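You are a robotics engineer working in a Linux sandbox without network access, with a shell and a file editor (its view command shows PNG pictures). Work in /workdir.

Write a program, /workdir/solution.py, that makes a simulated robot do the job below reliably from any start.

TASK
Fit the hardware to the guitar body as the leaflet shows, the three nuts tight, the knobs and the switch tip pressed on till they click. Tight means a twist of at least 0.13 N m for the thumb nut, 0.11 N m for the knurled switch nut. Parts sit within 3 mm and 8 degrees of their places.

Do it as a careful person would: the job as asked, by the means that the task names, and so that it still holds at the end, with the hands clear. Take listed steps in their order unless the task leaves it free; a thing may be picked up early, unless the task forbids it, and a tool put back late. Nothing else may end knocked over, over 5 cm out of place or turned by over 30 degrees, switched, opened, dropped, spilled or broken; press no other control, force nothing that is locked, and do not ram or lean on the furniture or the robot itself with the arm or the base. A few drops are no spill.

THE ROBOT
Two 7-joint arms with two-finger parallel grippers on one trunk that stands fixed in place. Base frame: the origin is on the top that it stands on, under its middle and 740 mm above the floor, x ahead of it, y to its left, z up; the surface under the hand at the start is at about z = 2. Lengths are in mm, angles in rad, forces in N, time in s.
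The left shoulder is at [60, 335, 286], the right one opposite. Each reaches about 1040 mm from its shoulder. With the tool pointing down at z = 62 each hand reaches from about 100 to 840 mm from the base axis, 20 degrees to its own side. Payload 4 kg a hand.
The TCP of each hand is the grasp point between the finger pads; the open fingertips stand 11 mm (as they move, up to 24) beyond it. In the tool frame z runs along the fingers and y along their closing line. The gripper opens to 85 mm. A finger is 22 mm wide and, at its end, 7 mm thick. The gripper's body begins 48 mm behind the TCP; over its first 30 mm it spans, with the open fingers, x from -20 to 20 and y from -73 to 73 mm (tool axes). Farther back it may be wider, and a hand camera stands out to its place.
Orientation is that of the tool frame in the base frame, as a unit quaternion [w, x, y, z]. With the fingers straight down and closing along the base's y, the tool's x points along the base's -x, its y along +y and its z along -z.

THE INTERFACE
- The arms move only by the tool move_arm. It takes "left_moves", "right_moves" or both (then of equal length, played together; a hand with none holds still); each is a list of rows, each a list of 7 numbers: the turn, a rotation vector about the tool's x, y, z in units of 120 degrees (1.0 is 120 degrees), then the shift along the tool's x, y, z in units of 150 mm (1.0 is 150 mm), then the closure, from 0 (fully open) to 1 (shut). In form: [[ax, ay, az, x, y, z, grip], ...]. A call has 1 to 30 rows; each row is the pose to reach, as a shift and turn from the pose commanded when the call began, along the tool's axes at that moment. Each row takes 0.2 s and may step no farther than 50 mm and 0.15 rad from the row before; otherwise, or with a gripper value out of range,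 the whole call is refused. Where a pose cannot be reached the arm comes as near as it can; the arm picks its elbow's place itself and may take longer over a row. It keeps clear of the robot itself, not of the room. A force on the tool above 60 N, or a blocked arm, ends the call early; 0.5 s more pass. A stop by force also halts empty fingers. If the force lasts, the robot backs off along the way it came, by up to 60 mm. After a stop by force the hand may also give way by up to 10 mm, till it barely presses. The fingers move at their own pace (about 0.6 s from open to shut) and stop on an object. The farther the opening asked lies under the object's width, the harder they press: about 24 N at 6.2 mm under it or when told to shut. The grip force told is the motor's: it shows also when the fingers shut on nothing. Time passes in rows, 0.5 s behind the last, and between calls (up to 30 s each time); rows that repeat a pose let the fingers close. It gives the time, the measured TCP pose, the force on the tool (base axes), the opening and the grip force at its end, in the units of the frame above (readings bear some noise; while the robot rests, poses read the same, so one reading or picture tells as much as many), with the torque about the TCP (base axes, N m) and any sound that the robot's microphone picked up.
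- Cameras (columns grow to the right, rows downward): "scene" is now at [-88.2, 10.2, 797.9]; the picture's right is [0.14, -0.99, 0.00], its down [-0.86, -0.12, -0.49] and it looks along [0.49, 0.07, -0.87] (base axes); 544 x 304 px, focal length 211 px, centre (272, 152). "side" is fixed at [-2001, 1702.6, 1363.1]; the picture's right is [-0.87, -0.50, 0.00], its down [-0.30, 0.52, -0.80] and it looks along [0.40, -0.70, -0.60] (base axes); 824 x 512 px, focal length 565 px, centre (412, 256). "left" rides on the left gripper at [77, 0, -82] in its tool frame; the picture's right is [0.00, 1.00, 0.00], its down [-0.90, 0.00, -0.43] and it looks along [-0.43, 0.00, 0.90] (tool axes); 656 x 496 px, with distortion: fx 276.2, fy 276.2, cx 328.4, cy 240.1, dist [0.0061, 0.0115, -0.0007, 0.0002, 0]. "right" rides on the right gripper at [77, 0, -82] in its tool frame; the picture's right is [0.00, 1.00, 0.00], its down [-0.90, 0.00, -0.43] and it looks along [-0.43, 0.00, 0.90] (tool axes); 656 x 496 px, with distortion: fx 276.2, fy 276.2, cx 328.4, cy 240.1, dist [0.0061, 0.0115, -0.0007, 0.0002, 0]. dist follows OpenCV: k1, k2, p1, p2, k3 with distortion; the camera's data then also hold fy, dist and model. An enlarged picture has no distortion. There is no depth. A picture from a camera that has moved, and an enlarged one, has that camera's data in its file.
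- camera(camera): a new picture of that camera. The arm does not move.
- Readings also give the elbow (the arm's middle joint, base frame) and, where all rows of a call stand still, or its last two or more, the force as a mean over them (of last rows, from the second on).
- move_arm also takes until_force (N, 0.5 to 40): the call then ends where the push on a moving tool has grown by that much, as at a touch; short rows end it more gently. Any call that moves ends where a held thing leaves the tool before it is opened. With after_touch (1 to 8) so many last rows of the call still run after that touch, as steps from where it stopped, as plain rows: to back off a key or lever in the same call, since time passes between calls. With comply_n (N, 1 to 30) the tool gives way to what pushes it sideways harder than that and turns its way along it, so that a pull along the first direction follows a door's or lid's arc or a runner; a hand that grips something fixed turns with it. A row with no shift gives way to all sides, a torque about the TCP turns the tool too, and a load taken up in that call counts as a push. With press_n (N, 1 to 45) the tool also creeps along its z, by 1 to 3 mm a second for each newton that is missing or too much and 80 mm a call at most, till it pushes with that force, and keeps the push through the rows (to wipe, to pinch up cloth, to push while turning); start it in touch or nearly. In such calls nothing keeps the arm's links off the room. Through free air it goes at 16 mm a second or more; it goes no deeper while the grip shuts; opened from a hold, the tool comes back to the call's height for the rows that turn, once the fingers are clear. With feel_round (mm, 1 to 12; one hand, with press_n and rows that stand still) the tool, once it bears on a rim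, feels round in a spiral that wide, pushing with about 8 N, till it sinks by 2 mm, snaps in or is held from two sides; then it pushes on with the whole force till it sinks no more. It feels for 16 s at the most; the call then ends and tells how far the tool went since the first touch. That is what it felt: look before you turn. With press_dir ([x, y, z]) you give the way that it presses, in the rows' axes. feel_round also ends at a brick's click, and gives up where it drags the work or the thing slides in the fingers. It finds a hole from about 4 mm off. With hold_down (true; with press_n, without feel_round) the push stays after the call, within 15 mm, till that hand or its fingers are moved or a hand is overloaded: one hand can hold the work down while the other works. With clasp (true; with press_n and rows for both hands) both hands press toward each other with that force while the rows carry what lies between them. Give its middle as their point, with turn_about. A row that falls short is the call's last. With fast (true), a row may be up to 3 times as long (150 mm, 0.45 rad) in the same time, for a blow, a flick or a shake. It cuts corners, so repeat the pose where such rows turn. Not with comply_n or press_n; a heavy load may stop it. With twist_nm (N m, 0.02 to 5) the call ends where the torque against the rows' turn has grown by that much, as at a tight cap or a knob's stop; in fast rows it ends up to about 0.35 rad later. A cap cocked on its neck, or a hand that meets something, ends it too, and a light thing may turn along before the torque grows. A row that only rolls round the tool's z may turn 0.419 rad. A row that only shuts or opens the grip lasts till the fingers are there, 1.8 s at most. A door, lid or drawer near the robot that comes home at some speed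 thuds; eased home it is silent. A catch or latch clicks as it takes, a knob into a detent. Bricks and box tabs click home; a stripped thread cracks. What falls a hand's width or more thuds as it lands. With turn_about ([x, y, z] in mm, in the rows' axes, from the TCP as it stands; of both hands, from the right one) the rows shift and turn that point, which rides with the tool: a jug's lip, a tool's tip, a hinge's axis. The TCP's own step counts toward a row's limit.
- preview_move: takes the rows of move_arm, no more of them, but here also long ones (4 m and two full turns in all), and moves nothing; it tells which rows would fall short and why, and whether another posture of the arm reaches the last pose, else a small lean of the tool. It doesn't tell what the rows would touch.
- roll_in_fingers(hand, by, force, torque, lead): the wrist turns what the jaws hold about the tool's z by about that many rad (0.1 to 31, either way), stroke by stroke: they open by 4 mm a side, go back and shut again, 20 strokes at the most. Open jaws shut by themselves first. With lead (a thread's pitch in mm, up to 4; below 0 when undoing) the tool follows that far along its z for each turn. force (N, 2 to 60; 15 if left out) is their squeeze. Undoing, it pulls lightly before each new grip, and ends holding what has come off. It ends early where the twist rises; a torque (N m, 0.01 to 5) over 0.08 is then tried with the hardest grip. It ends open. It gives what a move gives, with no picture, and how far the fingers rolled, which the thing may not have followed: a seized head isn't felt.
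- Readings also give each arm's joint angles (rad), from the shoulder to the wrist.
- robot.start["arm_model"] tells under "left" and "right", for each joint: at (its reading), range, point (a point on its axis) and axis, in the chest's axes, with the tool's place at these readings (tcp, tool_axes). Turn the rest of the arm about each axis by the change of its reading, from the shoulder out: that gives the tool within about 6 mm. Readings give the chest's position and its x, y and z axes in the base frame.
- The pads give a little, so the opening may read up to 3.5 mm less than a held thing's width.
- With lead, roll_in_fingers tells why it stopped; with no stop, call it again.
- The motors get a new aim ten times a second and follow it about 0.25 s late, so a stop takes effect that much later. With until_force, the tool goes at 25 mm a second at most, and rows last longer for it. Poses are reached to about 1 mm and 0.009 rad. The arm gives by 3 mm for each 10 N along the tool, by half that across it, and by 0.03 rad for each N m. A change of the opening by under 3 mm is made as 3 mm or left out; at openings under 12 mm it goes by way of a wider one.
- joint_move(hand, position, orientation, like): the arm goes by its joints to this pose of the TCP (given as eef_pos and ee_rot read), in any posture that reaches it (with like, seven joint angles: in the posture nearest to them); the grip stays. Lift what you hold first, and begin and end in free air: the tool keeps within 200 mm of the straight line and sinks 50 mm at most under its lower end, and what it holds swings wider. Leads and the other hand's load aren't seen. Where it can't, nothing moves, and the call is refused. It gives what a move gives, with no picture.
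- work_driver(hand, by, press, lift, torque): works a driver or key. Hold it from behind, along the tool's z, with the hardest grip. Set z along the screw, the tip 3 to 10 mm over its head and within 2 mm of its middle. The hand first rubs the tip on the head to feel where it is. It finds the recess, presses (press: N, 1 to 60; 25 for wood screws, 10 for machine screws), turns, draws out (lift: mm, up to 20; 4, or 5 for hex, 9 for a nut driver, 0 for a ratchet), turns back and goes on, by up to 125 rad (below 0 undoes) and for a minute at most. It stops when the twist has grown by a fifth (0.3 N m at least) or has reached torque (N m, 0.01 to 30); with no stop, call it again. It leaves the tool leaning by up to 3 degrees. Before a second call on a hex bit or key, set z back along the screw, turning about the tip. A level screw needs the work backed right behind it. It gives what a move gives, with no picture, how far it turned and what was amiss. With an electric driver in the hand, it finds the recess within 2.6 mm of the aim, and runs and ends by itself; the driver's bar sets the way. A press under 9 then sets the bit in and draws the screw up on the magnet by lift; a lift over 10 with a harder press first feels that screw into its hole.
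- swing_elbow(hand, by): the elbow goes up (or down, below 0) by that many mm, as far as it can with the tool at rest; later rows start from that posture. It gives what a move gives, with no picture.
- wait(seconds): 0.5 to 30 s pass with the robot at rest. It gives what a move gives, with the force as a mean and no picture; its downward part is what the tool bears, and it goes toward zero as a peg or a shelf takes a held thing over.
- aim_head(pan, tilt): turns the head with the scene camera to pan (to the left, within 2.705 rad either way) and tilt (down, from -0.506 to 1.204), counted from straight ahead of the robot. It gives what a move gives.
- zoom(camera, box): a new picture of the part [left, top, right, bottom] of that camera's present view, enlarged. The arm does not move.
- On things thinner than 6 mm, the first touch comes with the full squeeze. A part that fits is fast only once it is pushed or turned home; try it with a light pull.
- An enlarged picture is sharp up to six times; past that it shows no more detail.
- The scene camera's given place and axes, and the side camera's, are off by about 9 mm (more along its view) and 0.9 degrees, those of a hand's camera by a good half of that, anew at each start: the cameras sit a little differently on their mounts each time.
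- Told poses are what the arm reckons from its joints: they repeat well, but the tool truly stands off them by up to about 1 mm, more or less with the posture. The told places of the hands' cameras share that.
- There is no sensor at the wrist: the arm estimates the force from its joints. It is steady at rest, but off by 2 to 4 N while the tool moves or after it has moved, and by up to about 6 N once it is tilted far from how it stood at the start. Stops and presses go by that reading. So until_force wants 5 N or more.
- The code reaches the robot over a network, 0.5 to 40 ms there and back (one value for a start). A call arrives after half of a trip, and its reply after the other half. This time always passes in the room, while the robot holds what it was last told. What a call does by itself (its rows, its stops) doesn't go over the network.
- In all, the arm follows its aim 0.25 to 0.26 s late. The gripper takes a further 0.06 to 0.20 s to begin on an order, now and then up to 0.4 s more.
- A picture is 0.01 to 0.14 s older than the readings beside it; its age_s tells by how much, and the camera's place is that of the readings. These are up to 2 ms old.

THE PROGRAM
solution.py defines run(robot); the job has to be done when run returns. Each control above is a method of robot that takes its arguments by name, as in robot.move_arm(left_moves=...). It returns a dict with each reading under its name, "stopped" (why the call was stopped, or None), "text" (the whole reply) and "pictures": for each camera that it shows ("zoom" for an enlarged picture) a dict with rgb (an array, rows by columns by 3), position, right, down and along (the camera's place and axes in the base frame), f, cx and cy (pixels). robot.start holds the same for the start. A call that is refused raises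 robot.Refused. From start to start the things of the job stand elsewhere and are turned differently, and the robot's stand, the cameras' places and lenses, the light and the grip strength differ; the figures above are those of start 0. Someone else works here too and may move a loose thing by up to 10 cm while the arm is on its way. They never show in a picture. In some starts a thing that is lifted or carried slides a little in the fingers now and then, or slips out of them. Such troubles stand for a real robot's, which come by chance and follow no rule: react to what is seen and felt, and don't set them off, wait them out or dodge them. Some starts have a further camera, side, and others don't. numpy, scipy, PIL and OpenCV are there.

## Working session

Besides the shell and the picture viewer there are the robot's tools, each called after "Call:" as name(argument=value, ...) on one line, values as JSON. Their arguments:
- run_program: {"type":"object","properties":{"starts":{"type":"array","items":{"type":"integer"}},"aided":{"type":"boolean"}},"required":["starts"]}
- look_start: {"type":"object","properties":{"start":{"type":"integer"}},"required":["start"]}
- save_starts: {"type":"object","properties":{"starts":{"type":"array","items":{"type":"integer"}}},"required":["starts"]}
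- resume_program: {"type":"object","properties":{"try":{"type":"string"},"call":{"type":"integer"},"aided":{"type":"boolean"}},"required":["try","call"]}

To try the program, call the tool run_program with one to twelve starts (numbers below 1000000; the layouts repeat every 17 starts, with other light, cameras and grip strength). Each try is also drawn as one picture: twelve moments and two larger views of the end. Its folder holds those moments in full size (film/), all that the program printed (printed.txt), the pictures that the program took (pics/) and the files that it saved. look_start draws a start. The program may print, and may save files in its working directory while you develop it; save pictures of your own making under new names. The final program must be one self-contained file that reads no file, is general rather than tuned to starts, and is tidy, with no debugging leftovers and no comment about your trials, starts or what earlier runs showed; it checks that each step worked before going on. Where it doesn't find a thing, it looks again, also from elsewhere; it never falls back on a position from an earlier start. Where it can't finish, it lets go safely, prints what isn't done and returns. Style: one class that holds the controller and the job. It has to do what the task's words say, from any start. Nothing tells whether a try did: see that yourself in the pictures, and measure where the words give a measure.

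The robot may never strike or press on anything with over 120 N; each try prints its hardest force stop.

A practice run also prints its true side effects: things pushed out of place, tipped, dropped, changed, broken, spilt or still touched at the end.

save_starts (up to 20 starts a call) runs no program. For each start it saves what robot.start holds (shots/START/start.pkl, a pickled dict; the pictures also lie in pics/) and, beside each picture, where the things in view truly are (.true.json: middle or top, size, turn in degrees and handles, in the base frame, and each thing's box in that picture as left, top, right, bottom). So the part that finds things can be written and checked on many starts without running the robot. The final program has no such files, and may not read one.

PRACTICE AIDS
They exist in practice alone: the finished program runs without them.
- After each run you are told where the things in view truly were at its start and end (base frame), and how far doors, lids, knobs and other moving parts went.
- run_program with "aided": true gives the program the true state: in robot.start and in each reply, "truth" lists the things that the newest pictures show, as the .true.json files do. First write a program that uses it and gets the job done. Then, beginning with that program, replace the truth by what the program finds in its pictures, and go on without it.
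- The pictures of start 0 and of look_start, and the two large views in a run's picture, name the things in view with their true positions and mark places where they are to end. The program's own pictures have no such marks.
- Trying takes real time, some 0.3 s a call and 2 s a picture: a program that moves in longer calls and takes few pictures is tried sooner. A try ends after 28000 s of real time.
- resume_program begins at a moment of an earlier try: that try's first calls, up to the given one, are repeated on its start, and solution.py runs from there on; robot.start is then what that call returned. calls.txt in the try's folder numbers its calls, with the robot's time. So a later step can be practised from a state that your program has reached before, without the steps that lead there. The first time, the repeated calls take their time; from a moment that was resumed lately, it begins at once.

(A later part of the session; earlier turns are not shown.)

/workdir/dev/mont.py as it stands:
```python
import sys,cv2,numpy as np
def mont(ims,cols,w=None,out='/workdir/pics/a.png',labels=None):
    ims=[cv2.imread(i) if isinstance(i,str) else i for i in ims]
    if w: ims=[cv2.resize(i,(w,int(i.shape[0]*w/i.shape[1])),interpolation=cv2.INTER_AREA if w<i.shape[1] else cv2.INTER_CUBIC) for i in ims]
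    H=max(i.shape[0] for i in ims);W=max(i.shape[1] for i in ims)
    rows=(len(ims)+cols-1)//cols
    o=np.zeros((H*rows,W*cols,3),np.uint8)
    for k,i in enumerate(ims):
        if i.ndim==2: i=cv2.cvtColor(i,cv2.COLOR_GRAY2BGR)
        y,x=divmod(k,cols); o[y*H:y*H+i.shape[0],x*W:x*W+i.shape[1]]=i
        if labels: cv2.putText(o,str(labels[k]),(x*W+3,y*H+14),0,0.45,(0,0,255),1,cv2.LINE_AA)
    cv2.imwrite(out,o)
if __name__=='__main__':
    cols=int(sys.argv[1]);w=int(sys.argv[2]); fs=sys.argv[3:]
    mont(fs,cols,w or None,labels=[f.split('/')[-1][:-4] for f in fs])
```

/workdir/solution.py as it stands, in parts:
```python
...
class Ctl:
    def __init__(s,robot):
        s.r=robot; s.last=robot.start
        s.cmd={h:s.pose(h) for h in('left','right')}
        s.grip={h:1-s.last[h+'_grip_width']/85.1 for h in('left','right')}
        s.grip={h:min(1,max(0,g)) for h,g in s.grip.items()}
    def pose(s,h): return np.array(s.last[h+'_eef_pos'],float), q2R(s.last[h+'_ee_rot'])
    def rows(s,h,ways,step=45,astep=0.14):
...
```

View /workdir/pics/a.png

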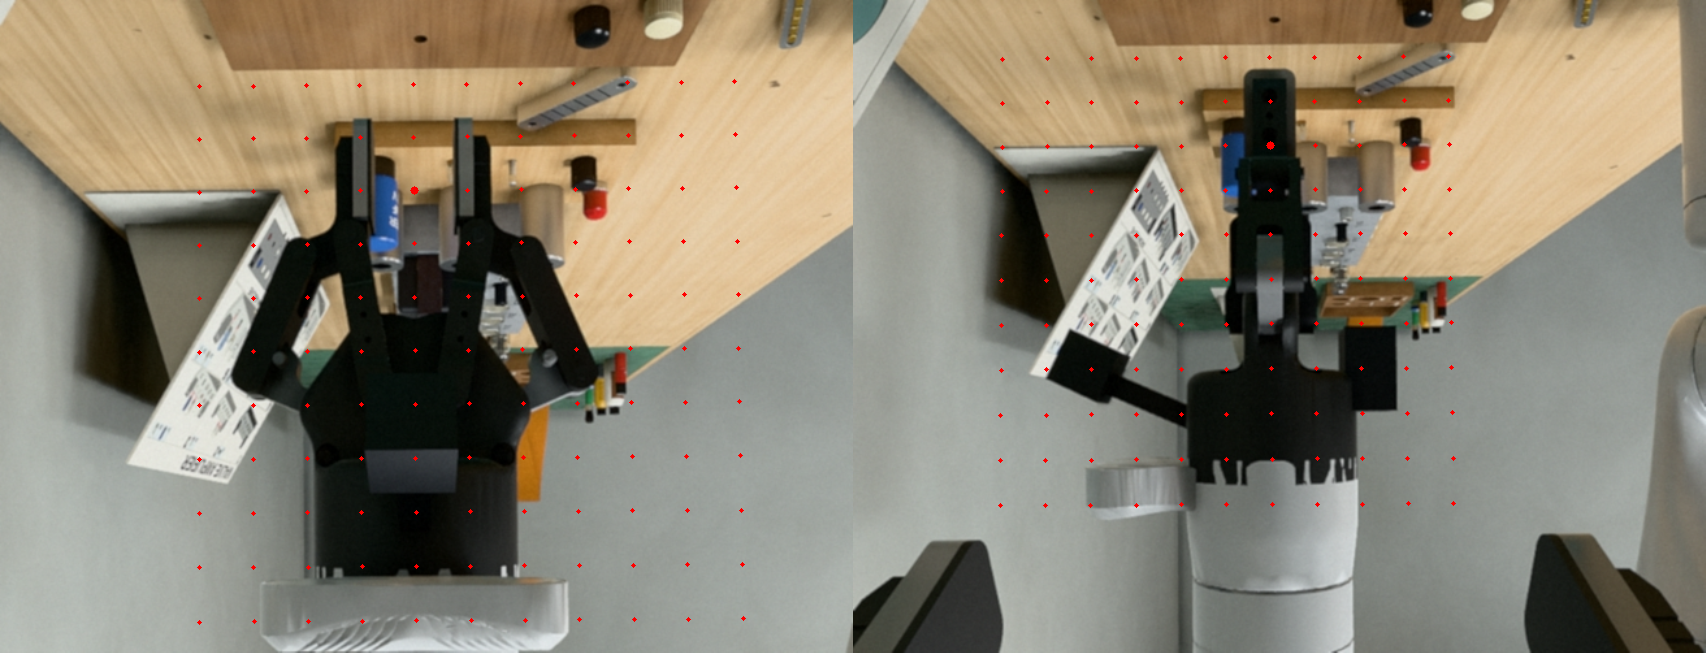

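```bash
mkdir -p /workdir/dev/src; cd /workdir; df -h . | tail -1
cat > dev/src/10_head.py <<'EOF'
"""Fits the hardware to the guitar body in the order of the leaflet.

Every part is found by its colour, measured by fitting its outline to
close-ups from the hand cameras, stood upright if need be, measured again in
the fingers, and set on its place. Lengths are in mm, angles in rad; poses are
4 x 4 matrices in the base frame.
"""
from types import SimpleNamespace

import cv2
import numpy as np
from scipy.spatial.transform import Rotation

HANDS = ("left", "right")
UP = np.array([0.0, 0.0, 1.0])

# The arm, the gripper and the nominal place of the camera on it.
UPPER_ARM, FOREARM, WRIST_TO_TCP = 421.0, 314.0, 309.5
REACH = (258.0, 715.0)
FULL_OPENING = 85.0
PAD_HALF_WIDTH, PAD_LENGTH, PAD_THICKNESS, RUBBER = 11.0, 37.5, 6.6, 1.55
TOOL_DOWN = np.diag([1.0, -1.0, -1.0])
CAMERA_MOUNT = np.array([[0.0, -0.90226, -0.43119, 77.0],
                         [1.0, 0.0, 0.0, 0.0],
                         [0.0, -0.43119, 0.90226, -81.5],
                         [0.0, 0.0, 0.0, 1.0]])

# The height map of the bench: its lower corner, its size and its cell.
MAP_CORNER, MAP_SHAPE, MAP_CELL = np.array([-300.0, -1400.0]), (650, 1400), 2.0


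EOF
cat > dev/src/20_util.py <<'EOF'
def turn(vector):
    """Rotation matrices from rotation vectors."""
    return Rotation.from_rotvec(vector).as_matrix()


def rotvec(matrix):
    return Rotation.from_matrix(matrix[..., :3, :3]).as_rotvec()


def frame(rotation=np.eye(3), origin=(0.0, 0.0, 0.0)):
    """Poses from rotations and origins; either may be a stack."""
    rotation, origin = np.asarray(rotation, float), np.asarray(origin, float)
    pose = np.zeros(np.broadcast_shapes(rotation.shape[:-2], origin.shape[:-1]) + (4, 4))
    pose[..., :3, :3], pose[..., :3, 3], pose[..., 3, 3] = rotation, origin, 1.0
    return pose


def shifted(pose, shift):
    return frame(pose[..., :3, :3], pose[..., :3, 3] + shift)


def carry(pose, points):
    """Points given in the frame of a pose, in the frame that holds the pose."""
    return np.asarray(points, float) @ pose[:3, :3].T + pose[:3, 3]


def within(pose, points):
    """The reverse of carry."""
    return (np.asarray(points, float) - pose[:3, 3]) @ pose[:3, :3]


def unit(vector):
    return vector / (np.linalg.norm(vector, axis=-1, keepdims=True) + 1e-12)


def swing(start, goal):
    """The rotation vector of the shortest turn from one direction to another."""
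    axis = np.cross(start, goal)
    return unit(axis) * np.arctan2(np.linalg.norm(axis), np.dot(start, goal))


def wrap(angle):
    return (angle + np.pi) % (2 * np.pi) - np.pi


def grid(*axes):
    """All combinations of the values on the axes, one in each row."""
    return np.stack(np.meshgrid(*axes, indexing="ij"), -1).reshape(-1, len(axes)).astype(float)


def fingertip(opening):
    """How far the fingertips stand beyond the TCP at this opening."""
    return np.sqrt(57.5 ** 2 - (opening / 2 - 5.7) ** 2) - 32.7


def gripper_points(opening):
    """Points on the fingers, and points on the rest of the hand, in the tool frame."""
    half, tip = opening / 2, fingertip(opening)
    pad = grid(np.linspace(-11, 11, 9), half + np.linspace(0, 6.6, 3), tip - np.array([0, 4, 9, 16, 26]))
    back = grid([-7, -2.5, 2.5, 7], [half + 10, half + 14], tip - np.array([7, 14, 26]))
    knuckle = grid([-14, 0, 14], half + np.array([0, 10, 20, 30]), [tip - 40])
    link = grid([-19, 0, 19], np.array([0.3, 0.65, 1.0]) * (half * 0.6 + 50), [-38, -62])
    fingers = np.vstack([pad, back, knuckle])
    camera = grid([68, 84, 101], [-17, 0, 17], [-84, -114])
    rear = grid([-57, -40], [-25, 0, 25], [-79, -118])
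    module = grid([55, 82], [-47, -16, 16, 47], [-142, -168])
    angle, height = grid(np.arange(10) * np.pi / 5, [-95, -130, -170, -215, -260, -310, -350]).T
    wrist = np.c_[45 * np.cos(angle), 45 * np.sin(angle), height]
    hand = np.vstack([link, link * [1, -1, 1], camera, rear, module, wrist])
    return np.vstack([fingers, fingers * [1, -1, 1]]), hand


EOF
cat > dev/src/40_arm.py <<'EOF'
    # ------------------------------------------------------------------ arms

    def reading(self, hand):
        """The pose of the tool, as last read."""
        w, x, y, z = self.state[hand + "_ee_rot"]
        rotation = Rotation.from_quat([x, y, z, w]).as_matrix()
        return frame(rotation, np.array(self.state[hand + "_eef_pos"]) + self.bias[hand])

    def opening(self, hand):
        return self.state[hand + "_grip_width"]

    def play(self, hand, poses, opening=None, **options):
        """Runs the tool through the poses; tells whether nothing stopped it."""
        if opening is not None:
            self.closure[hand] = float(np.clip(1 - opening / FULL_OPENING, 0, 1))
        for first in range(0, len(poses), 30):
            chunk = np.array(poses[first:first + 30])
            steps = np.linalg.inv(self.aim[hand]) @ chunk
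            rows = np.c_[rotvec(steps) / np.radians(120), steps[:, :3, 3] / 150,
                         np.full(len(steps), self.closure[hand])]
            self.state = self.robot.move_arm(**{hand + "_moves": rows.tolist()}, **options)
            self.aim[hand] = chunk[-1]
            if self.state["stopped"]:
                self.aim[hand] = self.reading(hand)
                return False
        return True

    def line(self, hand, goal, opening=None, step=30.0, rest=0, **options):
        """Moves the tool straight to a pose and lets it rest there for some rows."""
        poses = self.steps([self.aim[hand], goal], step) + [goal] * rest
        return self.play(hand, poses, opening, **options)

    def set_fingers(self, hand, opening):
        self.play(hand, [self.aim[hand]] * 2, opening)

    def settle(self, hand):
        """Lets the arm come to rest in free air, where its pose equals its aim."""
        self.state = self.robot.wait(seconds=1.2)
        self.aim[hand] = self.reading(hand)

    @staticmethod
    def steps(corners, step, angle=0.13):
        """Poses along straight lines through the corners, short enough for rows."""
        poses = []
        for start, goal in zip(corners, corners[1:]):
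            shift = goal[:3, 3] - start[:3, 3]
            spin = rotvec(goal[:3, :3] @ start[:3, :3].T)
            count = int(np.ceil(max(np.linalg.norm(shift) / step, np.linalg.norm(spin) / angle, 1e-3)))
            share = np.arange(1, count + 1)[:, None] / count
            poses += list(frame(turn(share * spin) @ start[:3, :3], start[:3, 3] + share * shift))
        return poses

    def wrist(self, hand, poses):
        """The wrist's place, counted from the shoulder."""
        return poses[..., :3, 3] - WRIST_TO_TCP * poses[..., :3, 2] - self.shoulder[hand]

    def strain(self, hand, poses):
        """How awkward tool poses are for an arm with its elbow up; inf if out of reach."""
        wrist = self.wrist(hand, poses)
        span, radius = np.linalg.norm(wrist, axis=-1), np.hypot(wrist[..., 0], wrist[..., 1])
        outward = unit(wrist * [1, 1, 0])
        cosine = (UPPER_ARM ** 2 + span ** 2 - FOREARM ** 2) / (2 * UPPER_ARM * span)
        rise = np.arctan2(wrist[..., 2], radius) + np.arccos(np.clip(cosine, -1, 1))
        forearm = unit(wrist - UPPER_ARM * (np.cos(rise)[..., None] * outward + np.sin(rise)[..., None] * UP))
        side = np.cross(UP, outward)
        along, aside, under = (np.sum(poses[..., :3, 2] * axis, -1)
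                               for axis in (forearm, side, np.cross(side, forearm)))
        bend = np.arccos(np.clip(along, -1, 1))
        twist = np.arctan(aside / np.where(np.abs(under) < 1e-6, 1e-6, under))
        hinge = np.cos(twist)[..., None] * side - np.sin(twist)[..., None] * np.cross(side, forearm)
        roll = np.abs(np.arctan2(np.sum(poses[..., :3, 0] * hinge, -1), -np.sum(poses[..., :3, 1] * hinge, -1)))
        bearing = np.abs(np.arctan2(wrist[..., 1], wrist[..., 0]))
        cost = (np.maximum(0, 330 - span) / 50) ** 2 + (np.maximum(0, span - 640) / 50) ** 2
        cost += 0.1 * roll + (np.maximum(0, roll - 2.2) / 0.5) ** 2 + (np.maximum(0, bend - 1.6) / 0.3) ** 2
        cost += twist ** 2 + (np.maximum(0, 0.4 - bend) / 0.25) ** 2 + (np.maximum(0, bearing - 1.5) / 0.4) ** 2
        feasible = (span > REACH[0]) & (span < REACH[1]) & (radius > 170) & (bend < 1.95) & (roll < 3.0)
        return np.where(feasible & (bearing < 2.2), cost, np.inf)

    def polar(self, hand, pose):
        """A pose as bearing and radius of the wrist, height of the TCP, lean and roll."""
        wrist = self.wrist(hand, pose)
        bearing = np.arctan2(wrist[1], wrist[0])
        axes = turn(-bearing * UP) @ pose[:3, :3]
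        lean = swing(-UP, axes[:, 2])
        across = turn(-lean) @ axes[:, 0]
        return np.array([bearing, np.hypot(*wrist[:2]), pose[2, 3], *lean[:2], np.arctan2(across[1], across[0])])

    def from_polar(self, hand, polar):
        """The reverse of polar; the tool leans about its TCP where the wrist would be out of reach."""
        bearing, radius, height, *lean, roll = polar
        axes = turn(bearing * UP) @ turn([*lean, 0]) @ turn(roll * UP) @ TOOL_DOWN
        outward = np.array([np.cos(bearing), np.sin(bearing), 0])
        place = self.shoulder[hand] + radius * outward + WRIST_TO_TCP * axes[:, 2]
        extra = np.array(sorted(np.arange(-0.6, 0.61, 0.02), key=abs))
        poses = frame(turn(extra[:, None] * np.cross(UP, outward)) @ axes, [*place[:2], height])
        span = np.linalg.norm(self.wrist(hand, poses), axis=1)
        return poses[np.argmin(np.abs(span - np.clip(span, REACH[0] - 4, REACH[1] + 4)))]

    def route(self, hand, goal):
        """Rows that take the tool up, round the shoulder above all things, and down to the goal."""
        start, end = self.polar(hand, self.aim[hand]), self.polar(hand, goal)
        joints = self.state[hand + "_joint angles"]
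        wound = joints[6] * (-1 if hand == "left" else 1)
        start[5] = wound + wrap(start[5] - wound)
        legs = [[self.aim[hand], goal]] if np.abs((end - start) / [0.3, 120, 150, 0.3, 0.3, 1]).max() < 1 else []
        for level in (0, 130, 170, 220, 280, 350):
            corners = [start, start.copy(), end.copy(), end]
            for corner in corners[1:3]:
                corner[2] = max(corner[2], level)
            legs.append([self.aim[hand]] + [
                self.from_polar(hand, a + (b - a) * share) for a, b in zip(corners, corners[1:])
                for share in np.linspace(0, 1, 1 + int(np.ceil(np.abs((b - a) / ROUTE_STEP).max())))[1:]] + [goal])
        routes = [self.steps(leg, 40.0) for leg in legs]
        ends = self.clearance(np.array([self.aim[hand], goal]), self.opening(hand), self.load[hand], wide=True)
        room = []
        for poses in routes:
            clear = self.clearance(np.array(self.steps([self.aim[hand]] + poses, 12.0)),
                                   self.opening(hand), self.load[hand], wide=True)
            room.append(clear.min())
            if room[-1] >= min(15.0, ends.min() - 1.0):
                return poses
        return routes[int(np.argmax(room))]

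    def travel(self, hand, goal, opening=None):
        """Takes the tool through free air to a pose; tells whether it got there."""
        other = HANDS[1 - HANDS.index(hand)]
        if not self.parked[other]:
            self.park(other)
        self.parked[hand] = False
        return self.fly(hand, goal, opening)

    def fly(self, hand, goal, opening=None):
        self.play(hand, self.route(hand, goal) + [goal] * 4, opening)
        if self.arrived(hand, goal):
            return True
        self.settle(hand)
        return False

    def arrived(self, hand, goal):
        miss = np.linalg.inv(goal) @ self.reading(hand)
        return np.linalg.norm(miss[:3, 3]) < 2.5 and np.linalg.norm(rotvec(miss)) < 0.02

    def park(self, hand):
        """Takes a hand out to its own side, clear of the other one."""
        side = 1 if hand == "left" else -1
        self.fly(hand, self.from_polar(hand, [side * 1.15, 360, 330, 0, 0, 0]))
        self.parked[hand] = True

    # ------------------------------------------------------------- obstacles

    @staticmethod
    def cells(points):
        index = np.rint((np.asarray(points)[..., :2] - MAP_CORNER) / MAP_CELL).astype(int)
        return np.clip(index[..., 0], 0, MAP_SHAPE[0] - 1), np.clip(index[..., 1], 0, MAP_SHAPE[1] - 1)

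    def set_heights(self, heights):
        """Keeps a height map, and a copy with everything grown for the bulky parts of the hand."""
        self.heights = heights
        self.grown = cv2.dilate(heights, np.ones((11, 11), np.uint8))

    def clearance(self, poses, opening, load=None, wide=False):
        """The height by which the hand, and the points that it carries, clear all things."""
        fingers, hand = gripper_points(opening)
        if load is not None:
            fingers = np.vstack([fingers, load])
        room = []
        for points, heights, spare in ((fingers, self.grown if wide else self.heights, 0), (hand, self.grown, 6)):
            placed = points @ np.swapaxes(poses[..., :3, :3], -1, -2) + poses[..., None, :3, 3]
            room.append((placed[..., 2] - heights[self.cells(placed)]).min(-1) - spare)
        return np.minimum(*room)

EOF
cat > dev/src/30_init.py <<'EOF'
ROUTE_STEP = np.array([0.06, 38.0, 38.0, 0.09, 0.09, 0.12])


class GuitarFitter:
    """The controller of the two arms and the job that they do."""

    def __init__(self, robot):
        self.robot = robot
        self.state = robot.start
        chest = np.array(robot.start["chest position"])
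        axes = {hand: np.array(robot.start["arm_model"][hand]["point"]) for hand in HANDS}
        self.shoulder = {hand: chest + [*axes[hand][0, :2], axes[hand][1, 2]] for hand in HANDS}
        self.bias = {hand: np.zeros(3) for hand in HANDS}
        self.aim = {hand: self.reading(hand) for hand in HANDS}
        self.mount = {hand: CAMERA_MOUNT for hand in HANDS}
        self.closure = dict.fromkeys(HANDS, 0.0)
        self.load = dict.fromkeys(HANDS)
        self.parked = dict.fromkeys(HANDS, False)
        self.set_heights(np.full(MAP_SHAPE, 120.0, np.float32))

EOF
cat > dev/src/50_views.py <<'EOF'
    # --------------------------------------------------------------- cameras

    def picture(self, hand, box):
        """An enlarged picture of a box in a hand camera's view."""
        shot = self.robot.zoom(camera=hand, box=[float(edge) for edge in box])["pictures"]["zoom"]
        axes = Rotation.from_matrix(np.c_[shot["right"], shot["down"], shot["along"]]).as_matrix()
        tool = frame(axes, shot["position"]) @ np.linalg.inv(CAMERA_MOUNT)
        return SimpleNamespace(hand=hand, rgb=shot["rgb"], tool=tool, eye=tool @ self.mount[hand], focal=shot["f"],
                               centre=np.array([shot["cx"], shot["cy"]]) - 0.5, opening=self.opening(hand))

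    def look(self, hand, point, radius):
        """A picture from where the hand stands, just wide enough for a ball round the point."""
        lens = self.robot.start["pictures"][hand]
        height, width = lens["rgb"].shape[:2]
        x, y, depth = within(self.reading(hand) @ self.mount[hand], point)
        half = np.clip(lens["f"] * radius * np.sqrt(x * x + y * y + depth * depth) / depth ** 2,
                       height / 12, height / 2.1) * np.array([width / height, 1])
        middle = np.clip(lens["f"] * np.array([x, y]) / depth + [lens["cx"], lens["cy"]], half, [width, height] - half)
        return self.picture(hand, [*(middle - half), *(middle + half)])

    def viewpoints(self, hand, point, direction, distance):
        """Tool poses that see the point from a direction, and what each costs."""
        eye = point + distance * unit(direction)
        outward = unit((point - self.shoulder[hand]) * [1, 1, 0])
        roll, lean, sway = grid(np.arange(24) * np.pi / 12, np.arange(-0.6, 0.91, 0.15), [-0.3, 0, 0.3]).T
        tilt = -lean[:, None] * np.cross(UP, outward) + sway[:, None] * outward
        axes = turn(tilt) @ turn(roll[:, None] * UP) @ TOOL_DOWN
        poses = frame(axes, eye - axes @ CAMERA_MOUNT[:3, 3])
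        x, y, depth = (-unit(direction) @ axes @ CAMERA_MOUNT[:3, :3]).T
        seen = (depth > 0) & (np.abs(x) < 0.45 * depth) & (y > -0.6 * depth) & (y < -0.08 * depth)
        poses, x, tilt = poses[seen], x[seen], tilt[seen]
        here = self.polar(hand, self.aim[hand])
        effort = np.array([np.abs(self.polar(hand, pose) - here)[3:].sum() for pose in poses])
        cost = self.strain(hand, poses) + 2 * x ** 2 + 2 * (tilt ** 2).sum(1) + 0.3 * effort
        return poses, np.where(self.clearance(poses, FULL_OPENING, wide=True) > 15, cost, np.inf)

    def view_from(self, hand, point, direction, distance, radius):
        """A picture of the point from about that direction and distance, or None."""
        for spare in (0, 40, 90, 160):
            poses, cost = self.viewpoints(hand, point, direction, distance + spare)
            if np.isfinite(cost).any() and self.travel(hand, poses[np.argmin(cost)]):
                return self.look(hand, point, radius)
        return None

EOF
cat > dev/collect.py <<'EOF'

import pickle, time
class Rec:
    """wraps robot; logs"""
    def __init__(s,r): s._r=r; s.start=r.start; s.Refused=r.Refused; s.truth={}; s.note(r.start); s.nz=0
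    def note(s,o):
        for t in o.get('truth',[]) or []: s.truth[(t['name'],tuple(np.round(np.array(t['centre'])/8)))]=t
    def __getattr__(s,n):
        f=getattr(s._r,n)
        def g(**k):
            o=f(**k); s.note(o)
            if n=='zoom': s.nz+=1
            if o.get('stopped'): print('STOP',n,o['stopped'][:200])
            return o
        return g
NAMES={'humbucker':55,'pickup ring':62,'bridge post':36,'bridge':60,'tailpiece':66,'switch ring':36,'thumb nut':36,'black volume knob':36,'cream tone knob':36,'knurled switch nut':36,'switch tip':36}
def run(robot):
    robot=Rec(robot); f=GuitarFitter(robot); log=[]
    def keep(tag,v):
        if v is None: print('no view',tag); return
        log.append((tag,robot.nz-1,dict(hand=v.hand,tool=v.tool,focal=v.focal,centre=v.centre,opening=v.opening,joints=f.state[v.hand+'_joint angles'],reading=f.reading(v.hand))))
    body=[t for t in robot.truth.values() if t['name']=='guitar body'][0]; by=body['centre'][1]
    H=np.zeros(MAP_SHAPE,np.float32); X,Y=np.meshgrid(MAP_CORNER[0]+2*np.arange(650),MAP_CORNER[1]+2*np.arange(1400),indexing='ij')
    H[:]=55; H[(Y>by+490)]=115
    H=np.maximum(H,np.where((np.abs(Y-by)<240)|(Y>by+480),np.clip((X-520)*1.38,0,270),0)); H[X>740]=2000
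    for c,r in(((60,330),55),((60,-330),55),((-20,0),70)): H[np.hypot(X-c[0],Y-c[1])<r]=330
    f.set_heights(H.astype(np.float32))
    for h in HANDS:
        side=1 if h=='left' else -1
        ok=f.travel(h,f.from_polar(h,[side*0.2,340,330,0,-0.5,0]),85)
        keep(('fing',0),f.picture(h,[108,200,548,496]))
        keep(('fing',1),f.picture(h,[120,260,310,404])); keep(('fing',2),f.picture(h,[346,260,536,404]))
        f.play(h,[f.aim[h]]*8,30); keep(('fing',3),f.picture(h,[230,255,426,403]))
        f.play(h,[f.aim[h]]*3,85)
    spots=[np.array([x,by+dy,10.]) for i,dy in enumerate(np.arange(-450,451,225)) for x in ((220,490) if i%2==0 else (490,220))]
    def best(P,d,D):
        c={h:np.min(f.viewpoints(h,P,d,D)[1],initial=np.inf)+(0 if not f.parked[h] else 0.5) for h in HANDS}
        return min(c,key=c.get)
    for P in spots:
        h=best(P,UP,400); keep(('survey',P),f.view_from(h,P,UP,400,170))
    parts=sorted([t for t in robot.truth.values() if t['name'] in NAMES],key=lambda t:-t['centre'][1])
    print(len(parts),'parts')
    for t in parts:
        P=np.array(t['centre'])+np.random.randn(3)*[3,3,5]
        h=best(P,UP,190); o=unit((P-f.shoulder[h])*[1,1,0]); s=np.cross(UP,o)
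        for d in(UP+0.3*s,UP-0.3*s):
            keep(('part',t,P),f.view_from(h,P,d,190,NAMES[t['name']]))
        if t['tilt']>45:
            keep(('part',t,P),f.view_from(h,P,UP-0.5*o,200,NAMES[t['name']]))
    pickle.dump((log,list(robot.truth.values())),open('log.pkl','wb'))
EOF
cat > dev/build.sh <<'EOF'
#!/bin/bash
# usage: build.sh [extra dev file]
cd /workdir; cat dev/src/*.py > dev/fitter.py; cat dev/fitter.py "$@" > solution.py; python3 -c "import solution"
EOF
chmod +x dev/build.sh; dev/build.sh dev/collect.py
```

```text
/dev/vda        252G  1.8G   80G   3% /
```

Call:
run_program(starts=[0,14], aided=true)

```text
start 0: the program ran to its end; ended at 273 s after 117 calls; force stops 0; side effects: none; picture: runs/009_start0/film.png
truly, at the start (base frame, mm): guitar body middle [365.0, 7.0, 37.0], turned -90.0 degrees; humbucker middle [565.0, -281.0, 13.0], turned 40.0 degrees; pickup ring middle [361.0, -260.0, 22.0], turned -179.0 degrees; humbucker middle [208.0, -295.0, 26.0], turned 55.0 degrees; pickup ring middle [446.0, -422.0, 15.0], turned 22.0 degrees; bridge post middle [362.0, 259.0, 20.0], turned -51.0 degrees; bridge middle [164.0, 357.0, 7.0], turned -163.0 degrees; tailpiece middle [282.0, 469.0, 7.0], turned 136.0 degrees; switch ring middle [483.0, -279.0, 27.0], turned -90.0 degrees; thumb nut middle [155.0, 195.0, 6.0], turned -21.0 degrees; black volume knob middle [293.0, 346.0, 27.0], turned -16.0 degrees; cream tone knob middle [565.0, 312.0, 9.0], turned 156.0 degrees; thumb nut middle [182.0, 128.0, 6.0], turned -76.0 degrees; black volume knob middle [413.0, 245.0, 10.0], turned 122.0 degrees; cream tone knob middle [253.0, 335.0, 27.0], turned 21.0 degrees; knurled switch nut middle [216.0, -409.0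, 4.0], turned -21.0 degrees
truly, at the end (base frame, mm): guitar body middle [365.0, 7.0, 37.0], turned -90.0 degrees; humbucker middle [565.0, -281.0, 13.0], turned 40.0 degrees; pickup ring middle [361.0, -260.0, 22.0], turned -179.0 degrees; humbucker middle [208.0, -295.0, 26.0], turned 55.0 degrees; pickup ring middle [446.0, -422.0, 15.0], turned 22.0 degrees; bridge post middle [362.0, 259.0, 20.0], turned -51.0 degrees; bridge middle [164.0, 357.0, 7.0], turned -163.0 degrees; tailpiece middle [282.0, 469.0, 7.0], turned 136.0 degrees; switch ring middle [483.0, -279.0, 27.0], turned -90.0 degrees; black volume knob middle [293.0, 346.0, 27.0], turned -16.0 degrees; cream tone knob middle [565.0, 312.0, 9.0], turned 156.0 degrees; black volume knob middle [413.0, 245.0, 10.0], turned 122.0 degrees; cream tone knob middle [253.0, 335.0, 27.0], turned 21.0 degrees; knurled switch nut middle [216.0, -409.0, 4.0], turned -21.0 degrees; switch tip middle [452.0, -235.0, 6.0], turned 78.0 degrees; pickup board middle [375.0, -315.0, 16.0], turned -90.0 degrees
16 parts
no view ('part', {'name': 'bridge', 'centre': [164.0, 357.0, 7.0], 'size': [14.0, 88.0, 15.0], 'yaw': -163.0, 'tilt': 0, 'foot_top_z': [0.0, 15.0]}, array([169.28369297, 359.7875004 ,   7.45782548]))

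start 14: the program ran to its end; ended at 212 s after 103 calls; force stops 0; side effects: none; picture: runs/009_start14/film.png
truly, at the start (base frame, mm): guitar body middle [220.0, -594.0, 37.0], turned 178.0 degrees; humbucker middle [553.0, -1002.0, 13.0], turned 136.0 degrees; pickup ring middle [164.0, -864.0, 4.0], turned -154.0 degrees; bridge post middle [194.0, -276.0, 16.0], turned 116.0 degrees; humbucker middle [406.0, -841.0, 31.0], turned 71.0 degrees; pickup ring middle [229.0, -1042.0, 4.0], turned -73.0 degrees; bridge post middle [191.0, -131.0, 16.0], turned -78.0 degrees; bridge middle [291.0, -346.0, 21.0], turned -56.0 degrees; tailpiece middle [440.0, -138.0, 10.0], turned -106.0 degrees; switch ring middle [489.0, -857.0, 27.0], turned -88.0 degrees; thumb nut middle [166.0, -384.0, 6.0], turned 109.0 degrees; black volume knob middle [435.0, -269.0, 27.0], turned 27.0 degrees; cream tone knob middle [466.0, -356.0, 10.0], turned 65.0 degrees; thumb nut middle [393.0, -246.0, 24.0], turned 101.0 degrees; black volume knob middle [381.0, -301.0, 27.0], turned -110.0 degrees; cream tone knob middle [550.0, -252.0, 9.0], turned -112.0 degrees
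truly, at the end (base frame, mm): guitar body middle [220.0, -594.0, 37.0], turned 178.0 degrees; humbucker middle [553.0, -1002.0, 13.0], turned 136.0 degrees; pickup ring middle [164.0, -864.0, 4.0], turned -154.0 degrees; bridge post middle [194.0, -276.0, 16.0], turned 116.0 degrees; humbucker middle [406.0, -841.0, 31.0], turned 71.0 degrees; pickup ring middle [229.0, -1042.0, 4.0], turned -73.0 degrees; bridge post middle [191.0, -131.0, 16.0], turned -78.0 degrees; bridge middle [291.0, -346.0, 21.0], turned -56.0 degrees; tailpiece middle [440.0, -138.0, 10.0], turned -106.0 degrees; black volume knob middle [435.0, -269.0, 27.0], turned 27.0 degrees; cream tone knob middle [466.0, -356.0, 10.0], turned 65.0 degrees; thumb nut middle [393.0, -246.0, 24.0], turned 101.0 degrees; black volume knob middle [381.0, -301.0, 27.0], turned -110.0 degrees; cream tone knob middle [550.0, -252.0, 9.0], turned -112.0 degrees; pickup board middle [382.0, -896.0, 16.0], turned -88.0 degrees; valve rack middle [345.0, 558.0, 11.0], turned -90.0 degrees
no view ('survey', array([  490., -1044.,    10.]))
15 parts
no view ('part', {'name': 'thumb nut', 'centre': [166.0, -384.0, 6.0], 'size': [18.0, 18.0, 12.0], 'yaw': 109.0, 'tilt': 0, 'foot_top_z': [0.0, 12.0]}, array([ 171.10410575, -389.63349605,    9.56179649]))
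```

```bash
cd /workdir; cat > dev/load.py <<'EOF'
import sys,glob,pickle,cv2,numpy as np,importlib,time
sys.path.insert(0,'/workdir/dev')
from mont import mont
import fitter
from fitter import *
np.set_printoptions(precision=2, suppress=True, linewidth=200)
def load(run,kinds=None):
    log,truth=pickle.load(open(f'/workdir/runs/{run}/log.pkl','rb'))
    fs=sorted(glob.glob(f'/workdir/runs/{run}/pics/*zoom.png'),key=lambda f:int(f.split('/')[-1].split('_')[0]))
    out=[]
    for tag,i,d in log:
        if kinds and tag[0] not in kinds: continue
        v=SimpleNamespace(**d); v.tag=tag; v.rgb=cv2.imread(fs[i])[...,::-1].copy(); v.eye=v.tool@CAMERA_MOUNT; out.append(v)
    return out,truth
EOF
python3 - <<'EOF'
exec(open('dev/load.py').read())
V,T=load('009_start0')
mont([v.rgb[...,::-1] for v in V if v.tag[0]=='survey']+[V[0].rgb[...,::-1],V[4].rgb[...,::-1]],4,480)
J=np.array([v.joints for v in V]); print(J.min(0),J.max(0))
V,T=load('009_start14')
J=np.array([v.joints for v in V]); print(J.min(0),J.max(0))
print(np.array([np.r_[v.tool[:3,3]-v.reading[:3,3],1000*rotvec(v.tool[:3,:3]@v.reading[:3,:3].T)] for v in V if v.hand=='right'])[::3])
EOF
```

```text
[-0.56 -0.44 -0.43  0.82 -0.47  0.51 -1.04] [1.61 1.09 0.76 2.46 0.4  1.57 1.71]
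[-1.27 -0.34 -0.78  0.62 -0.34  0.42 -0.17] [1.4  1.15 0.41 2.28 0.45 1.58 1.52]
[[ 0.05  0.5  -0.82 -0.44  2.22 -1.37]
 [ 0.05  0.5  -0.72 -0.43  2.22 -1.47]
 [ 0.06  0.63 -0.82  0.39  3.72 -1.52]
 [-0.07  0.32 -0.62  0.96  0.42 -1.9 ]
 [ 0.01  0.16 -0.76  2.46  1.66 -1.11]
 [-0.23  0.06 -0.99  1.83  1.87 -0.95]
 [-0.21  0.03 -0.96  1.8   1.67 -2.3 ]
 [-0.21  0.38 -0.61  0.68  0.97  0.16]
 [-0.23  0.25 -0.68  0.61  1.56 -1.69]
 [-0.03  0.36 -0.79  0.55  0.67 -1.12]
 [ 0.09  0.21 -0.68 -0.03  1.89 -2.91]
 [ 0.36  0.1  -0.8  -2.39  1.82 -2.57]]
```

View /workdir/pics/a.png

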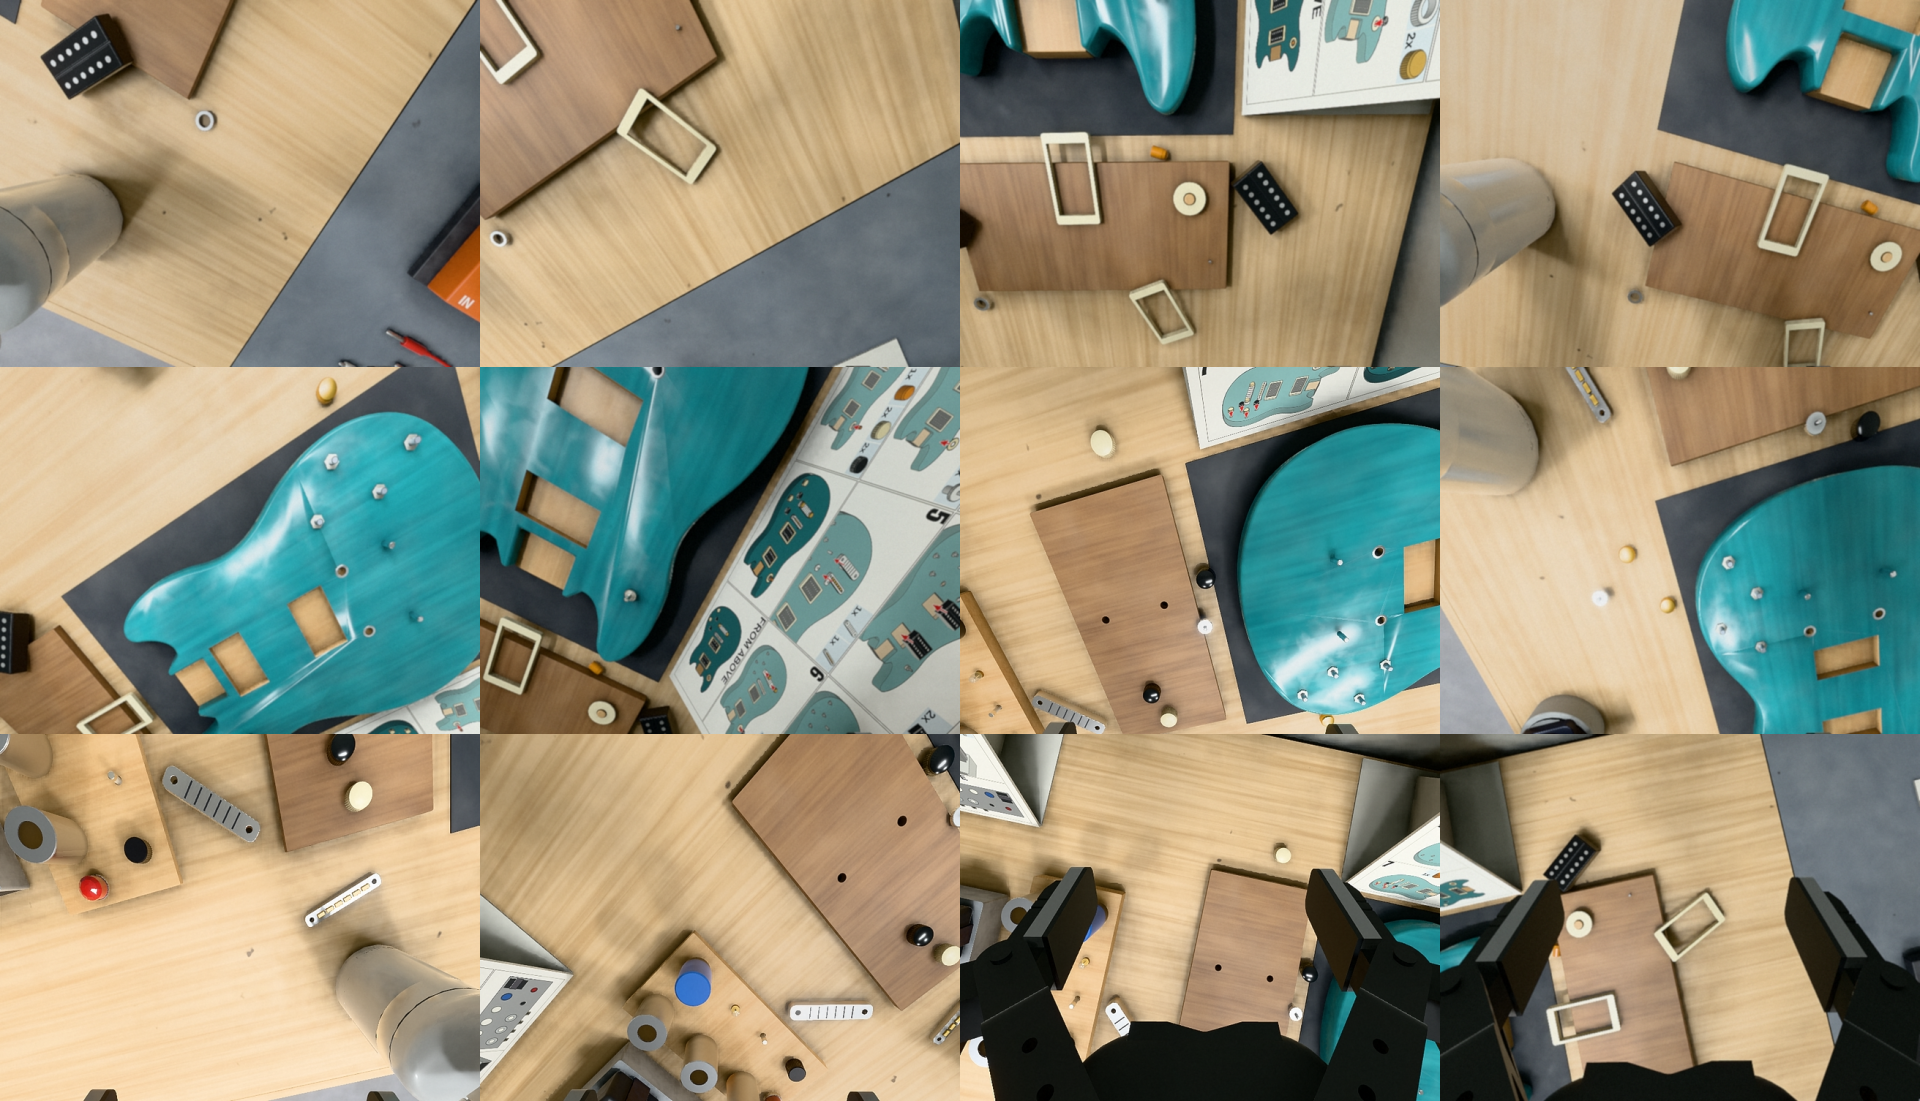

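```bash
cd /workdir; python3 - <<'EOF'
import re
p='dev/src/50_views.py'; s=open(p).read()
s=s.replace('''        for spare in (0, 40, 90, 160):
            poses, cost = self.viewpoints(hand, point, direction, distance + spare)
''','''        outward = unit((point - self.shoulder[hand]) * [1, 1, 0])
        for spare, slant in ((0, 0), (40, 0), (0, 0.25), (0, -0.25), (90, 0), (60, 0.45), (60, -0.45), (160, 0)):
            poses, cost = self.viewpoints(hand, point, unit(direction) + slant * outward, distance + spare)
''')
open(p,'w').write(s)
p='dev/collect.py'; s=open(p).read()
s=s.replace("    for h in HANDS:\n        side=","    robot.aim_head(pan=2.5,tilt=-0.4); robot.camera(camera='scene')\n    for h in HANDS:\n        side=")
s=s.replace("print('no view',tag)","print('no view',tag[-1])")
s=s.replace("        return min(c,key=c.get)","        return min(c,key=lambda h:(c[h],abs(np.linalg.norm((P-f.shoulder[h])[:2])-450)))")
open(p,'w').write(s)
EOF
dev/build.sh dev/collect.py
```

```text
(no output)
```

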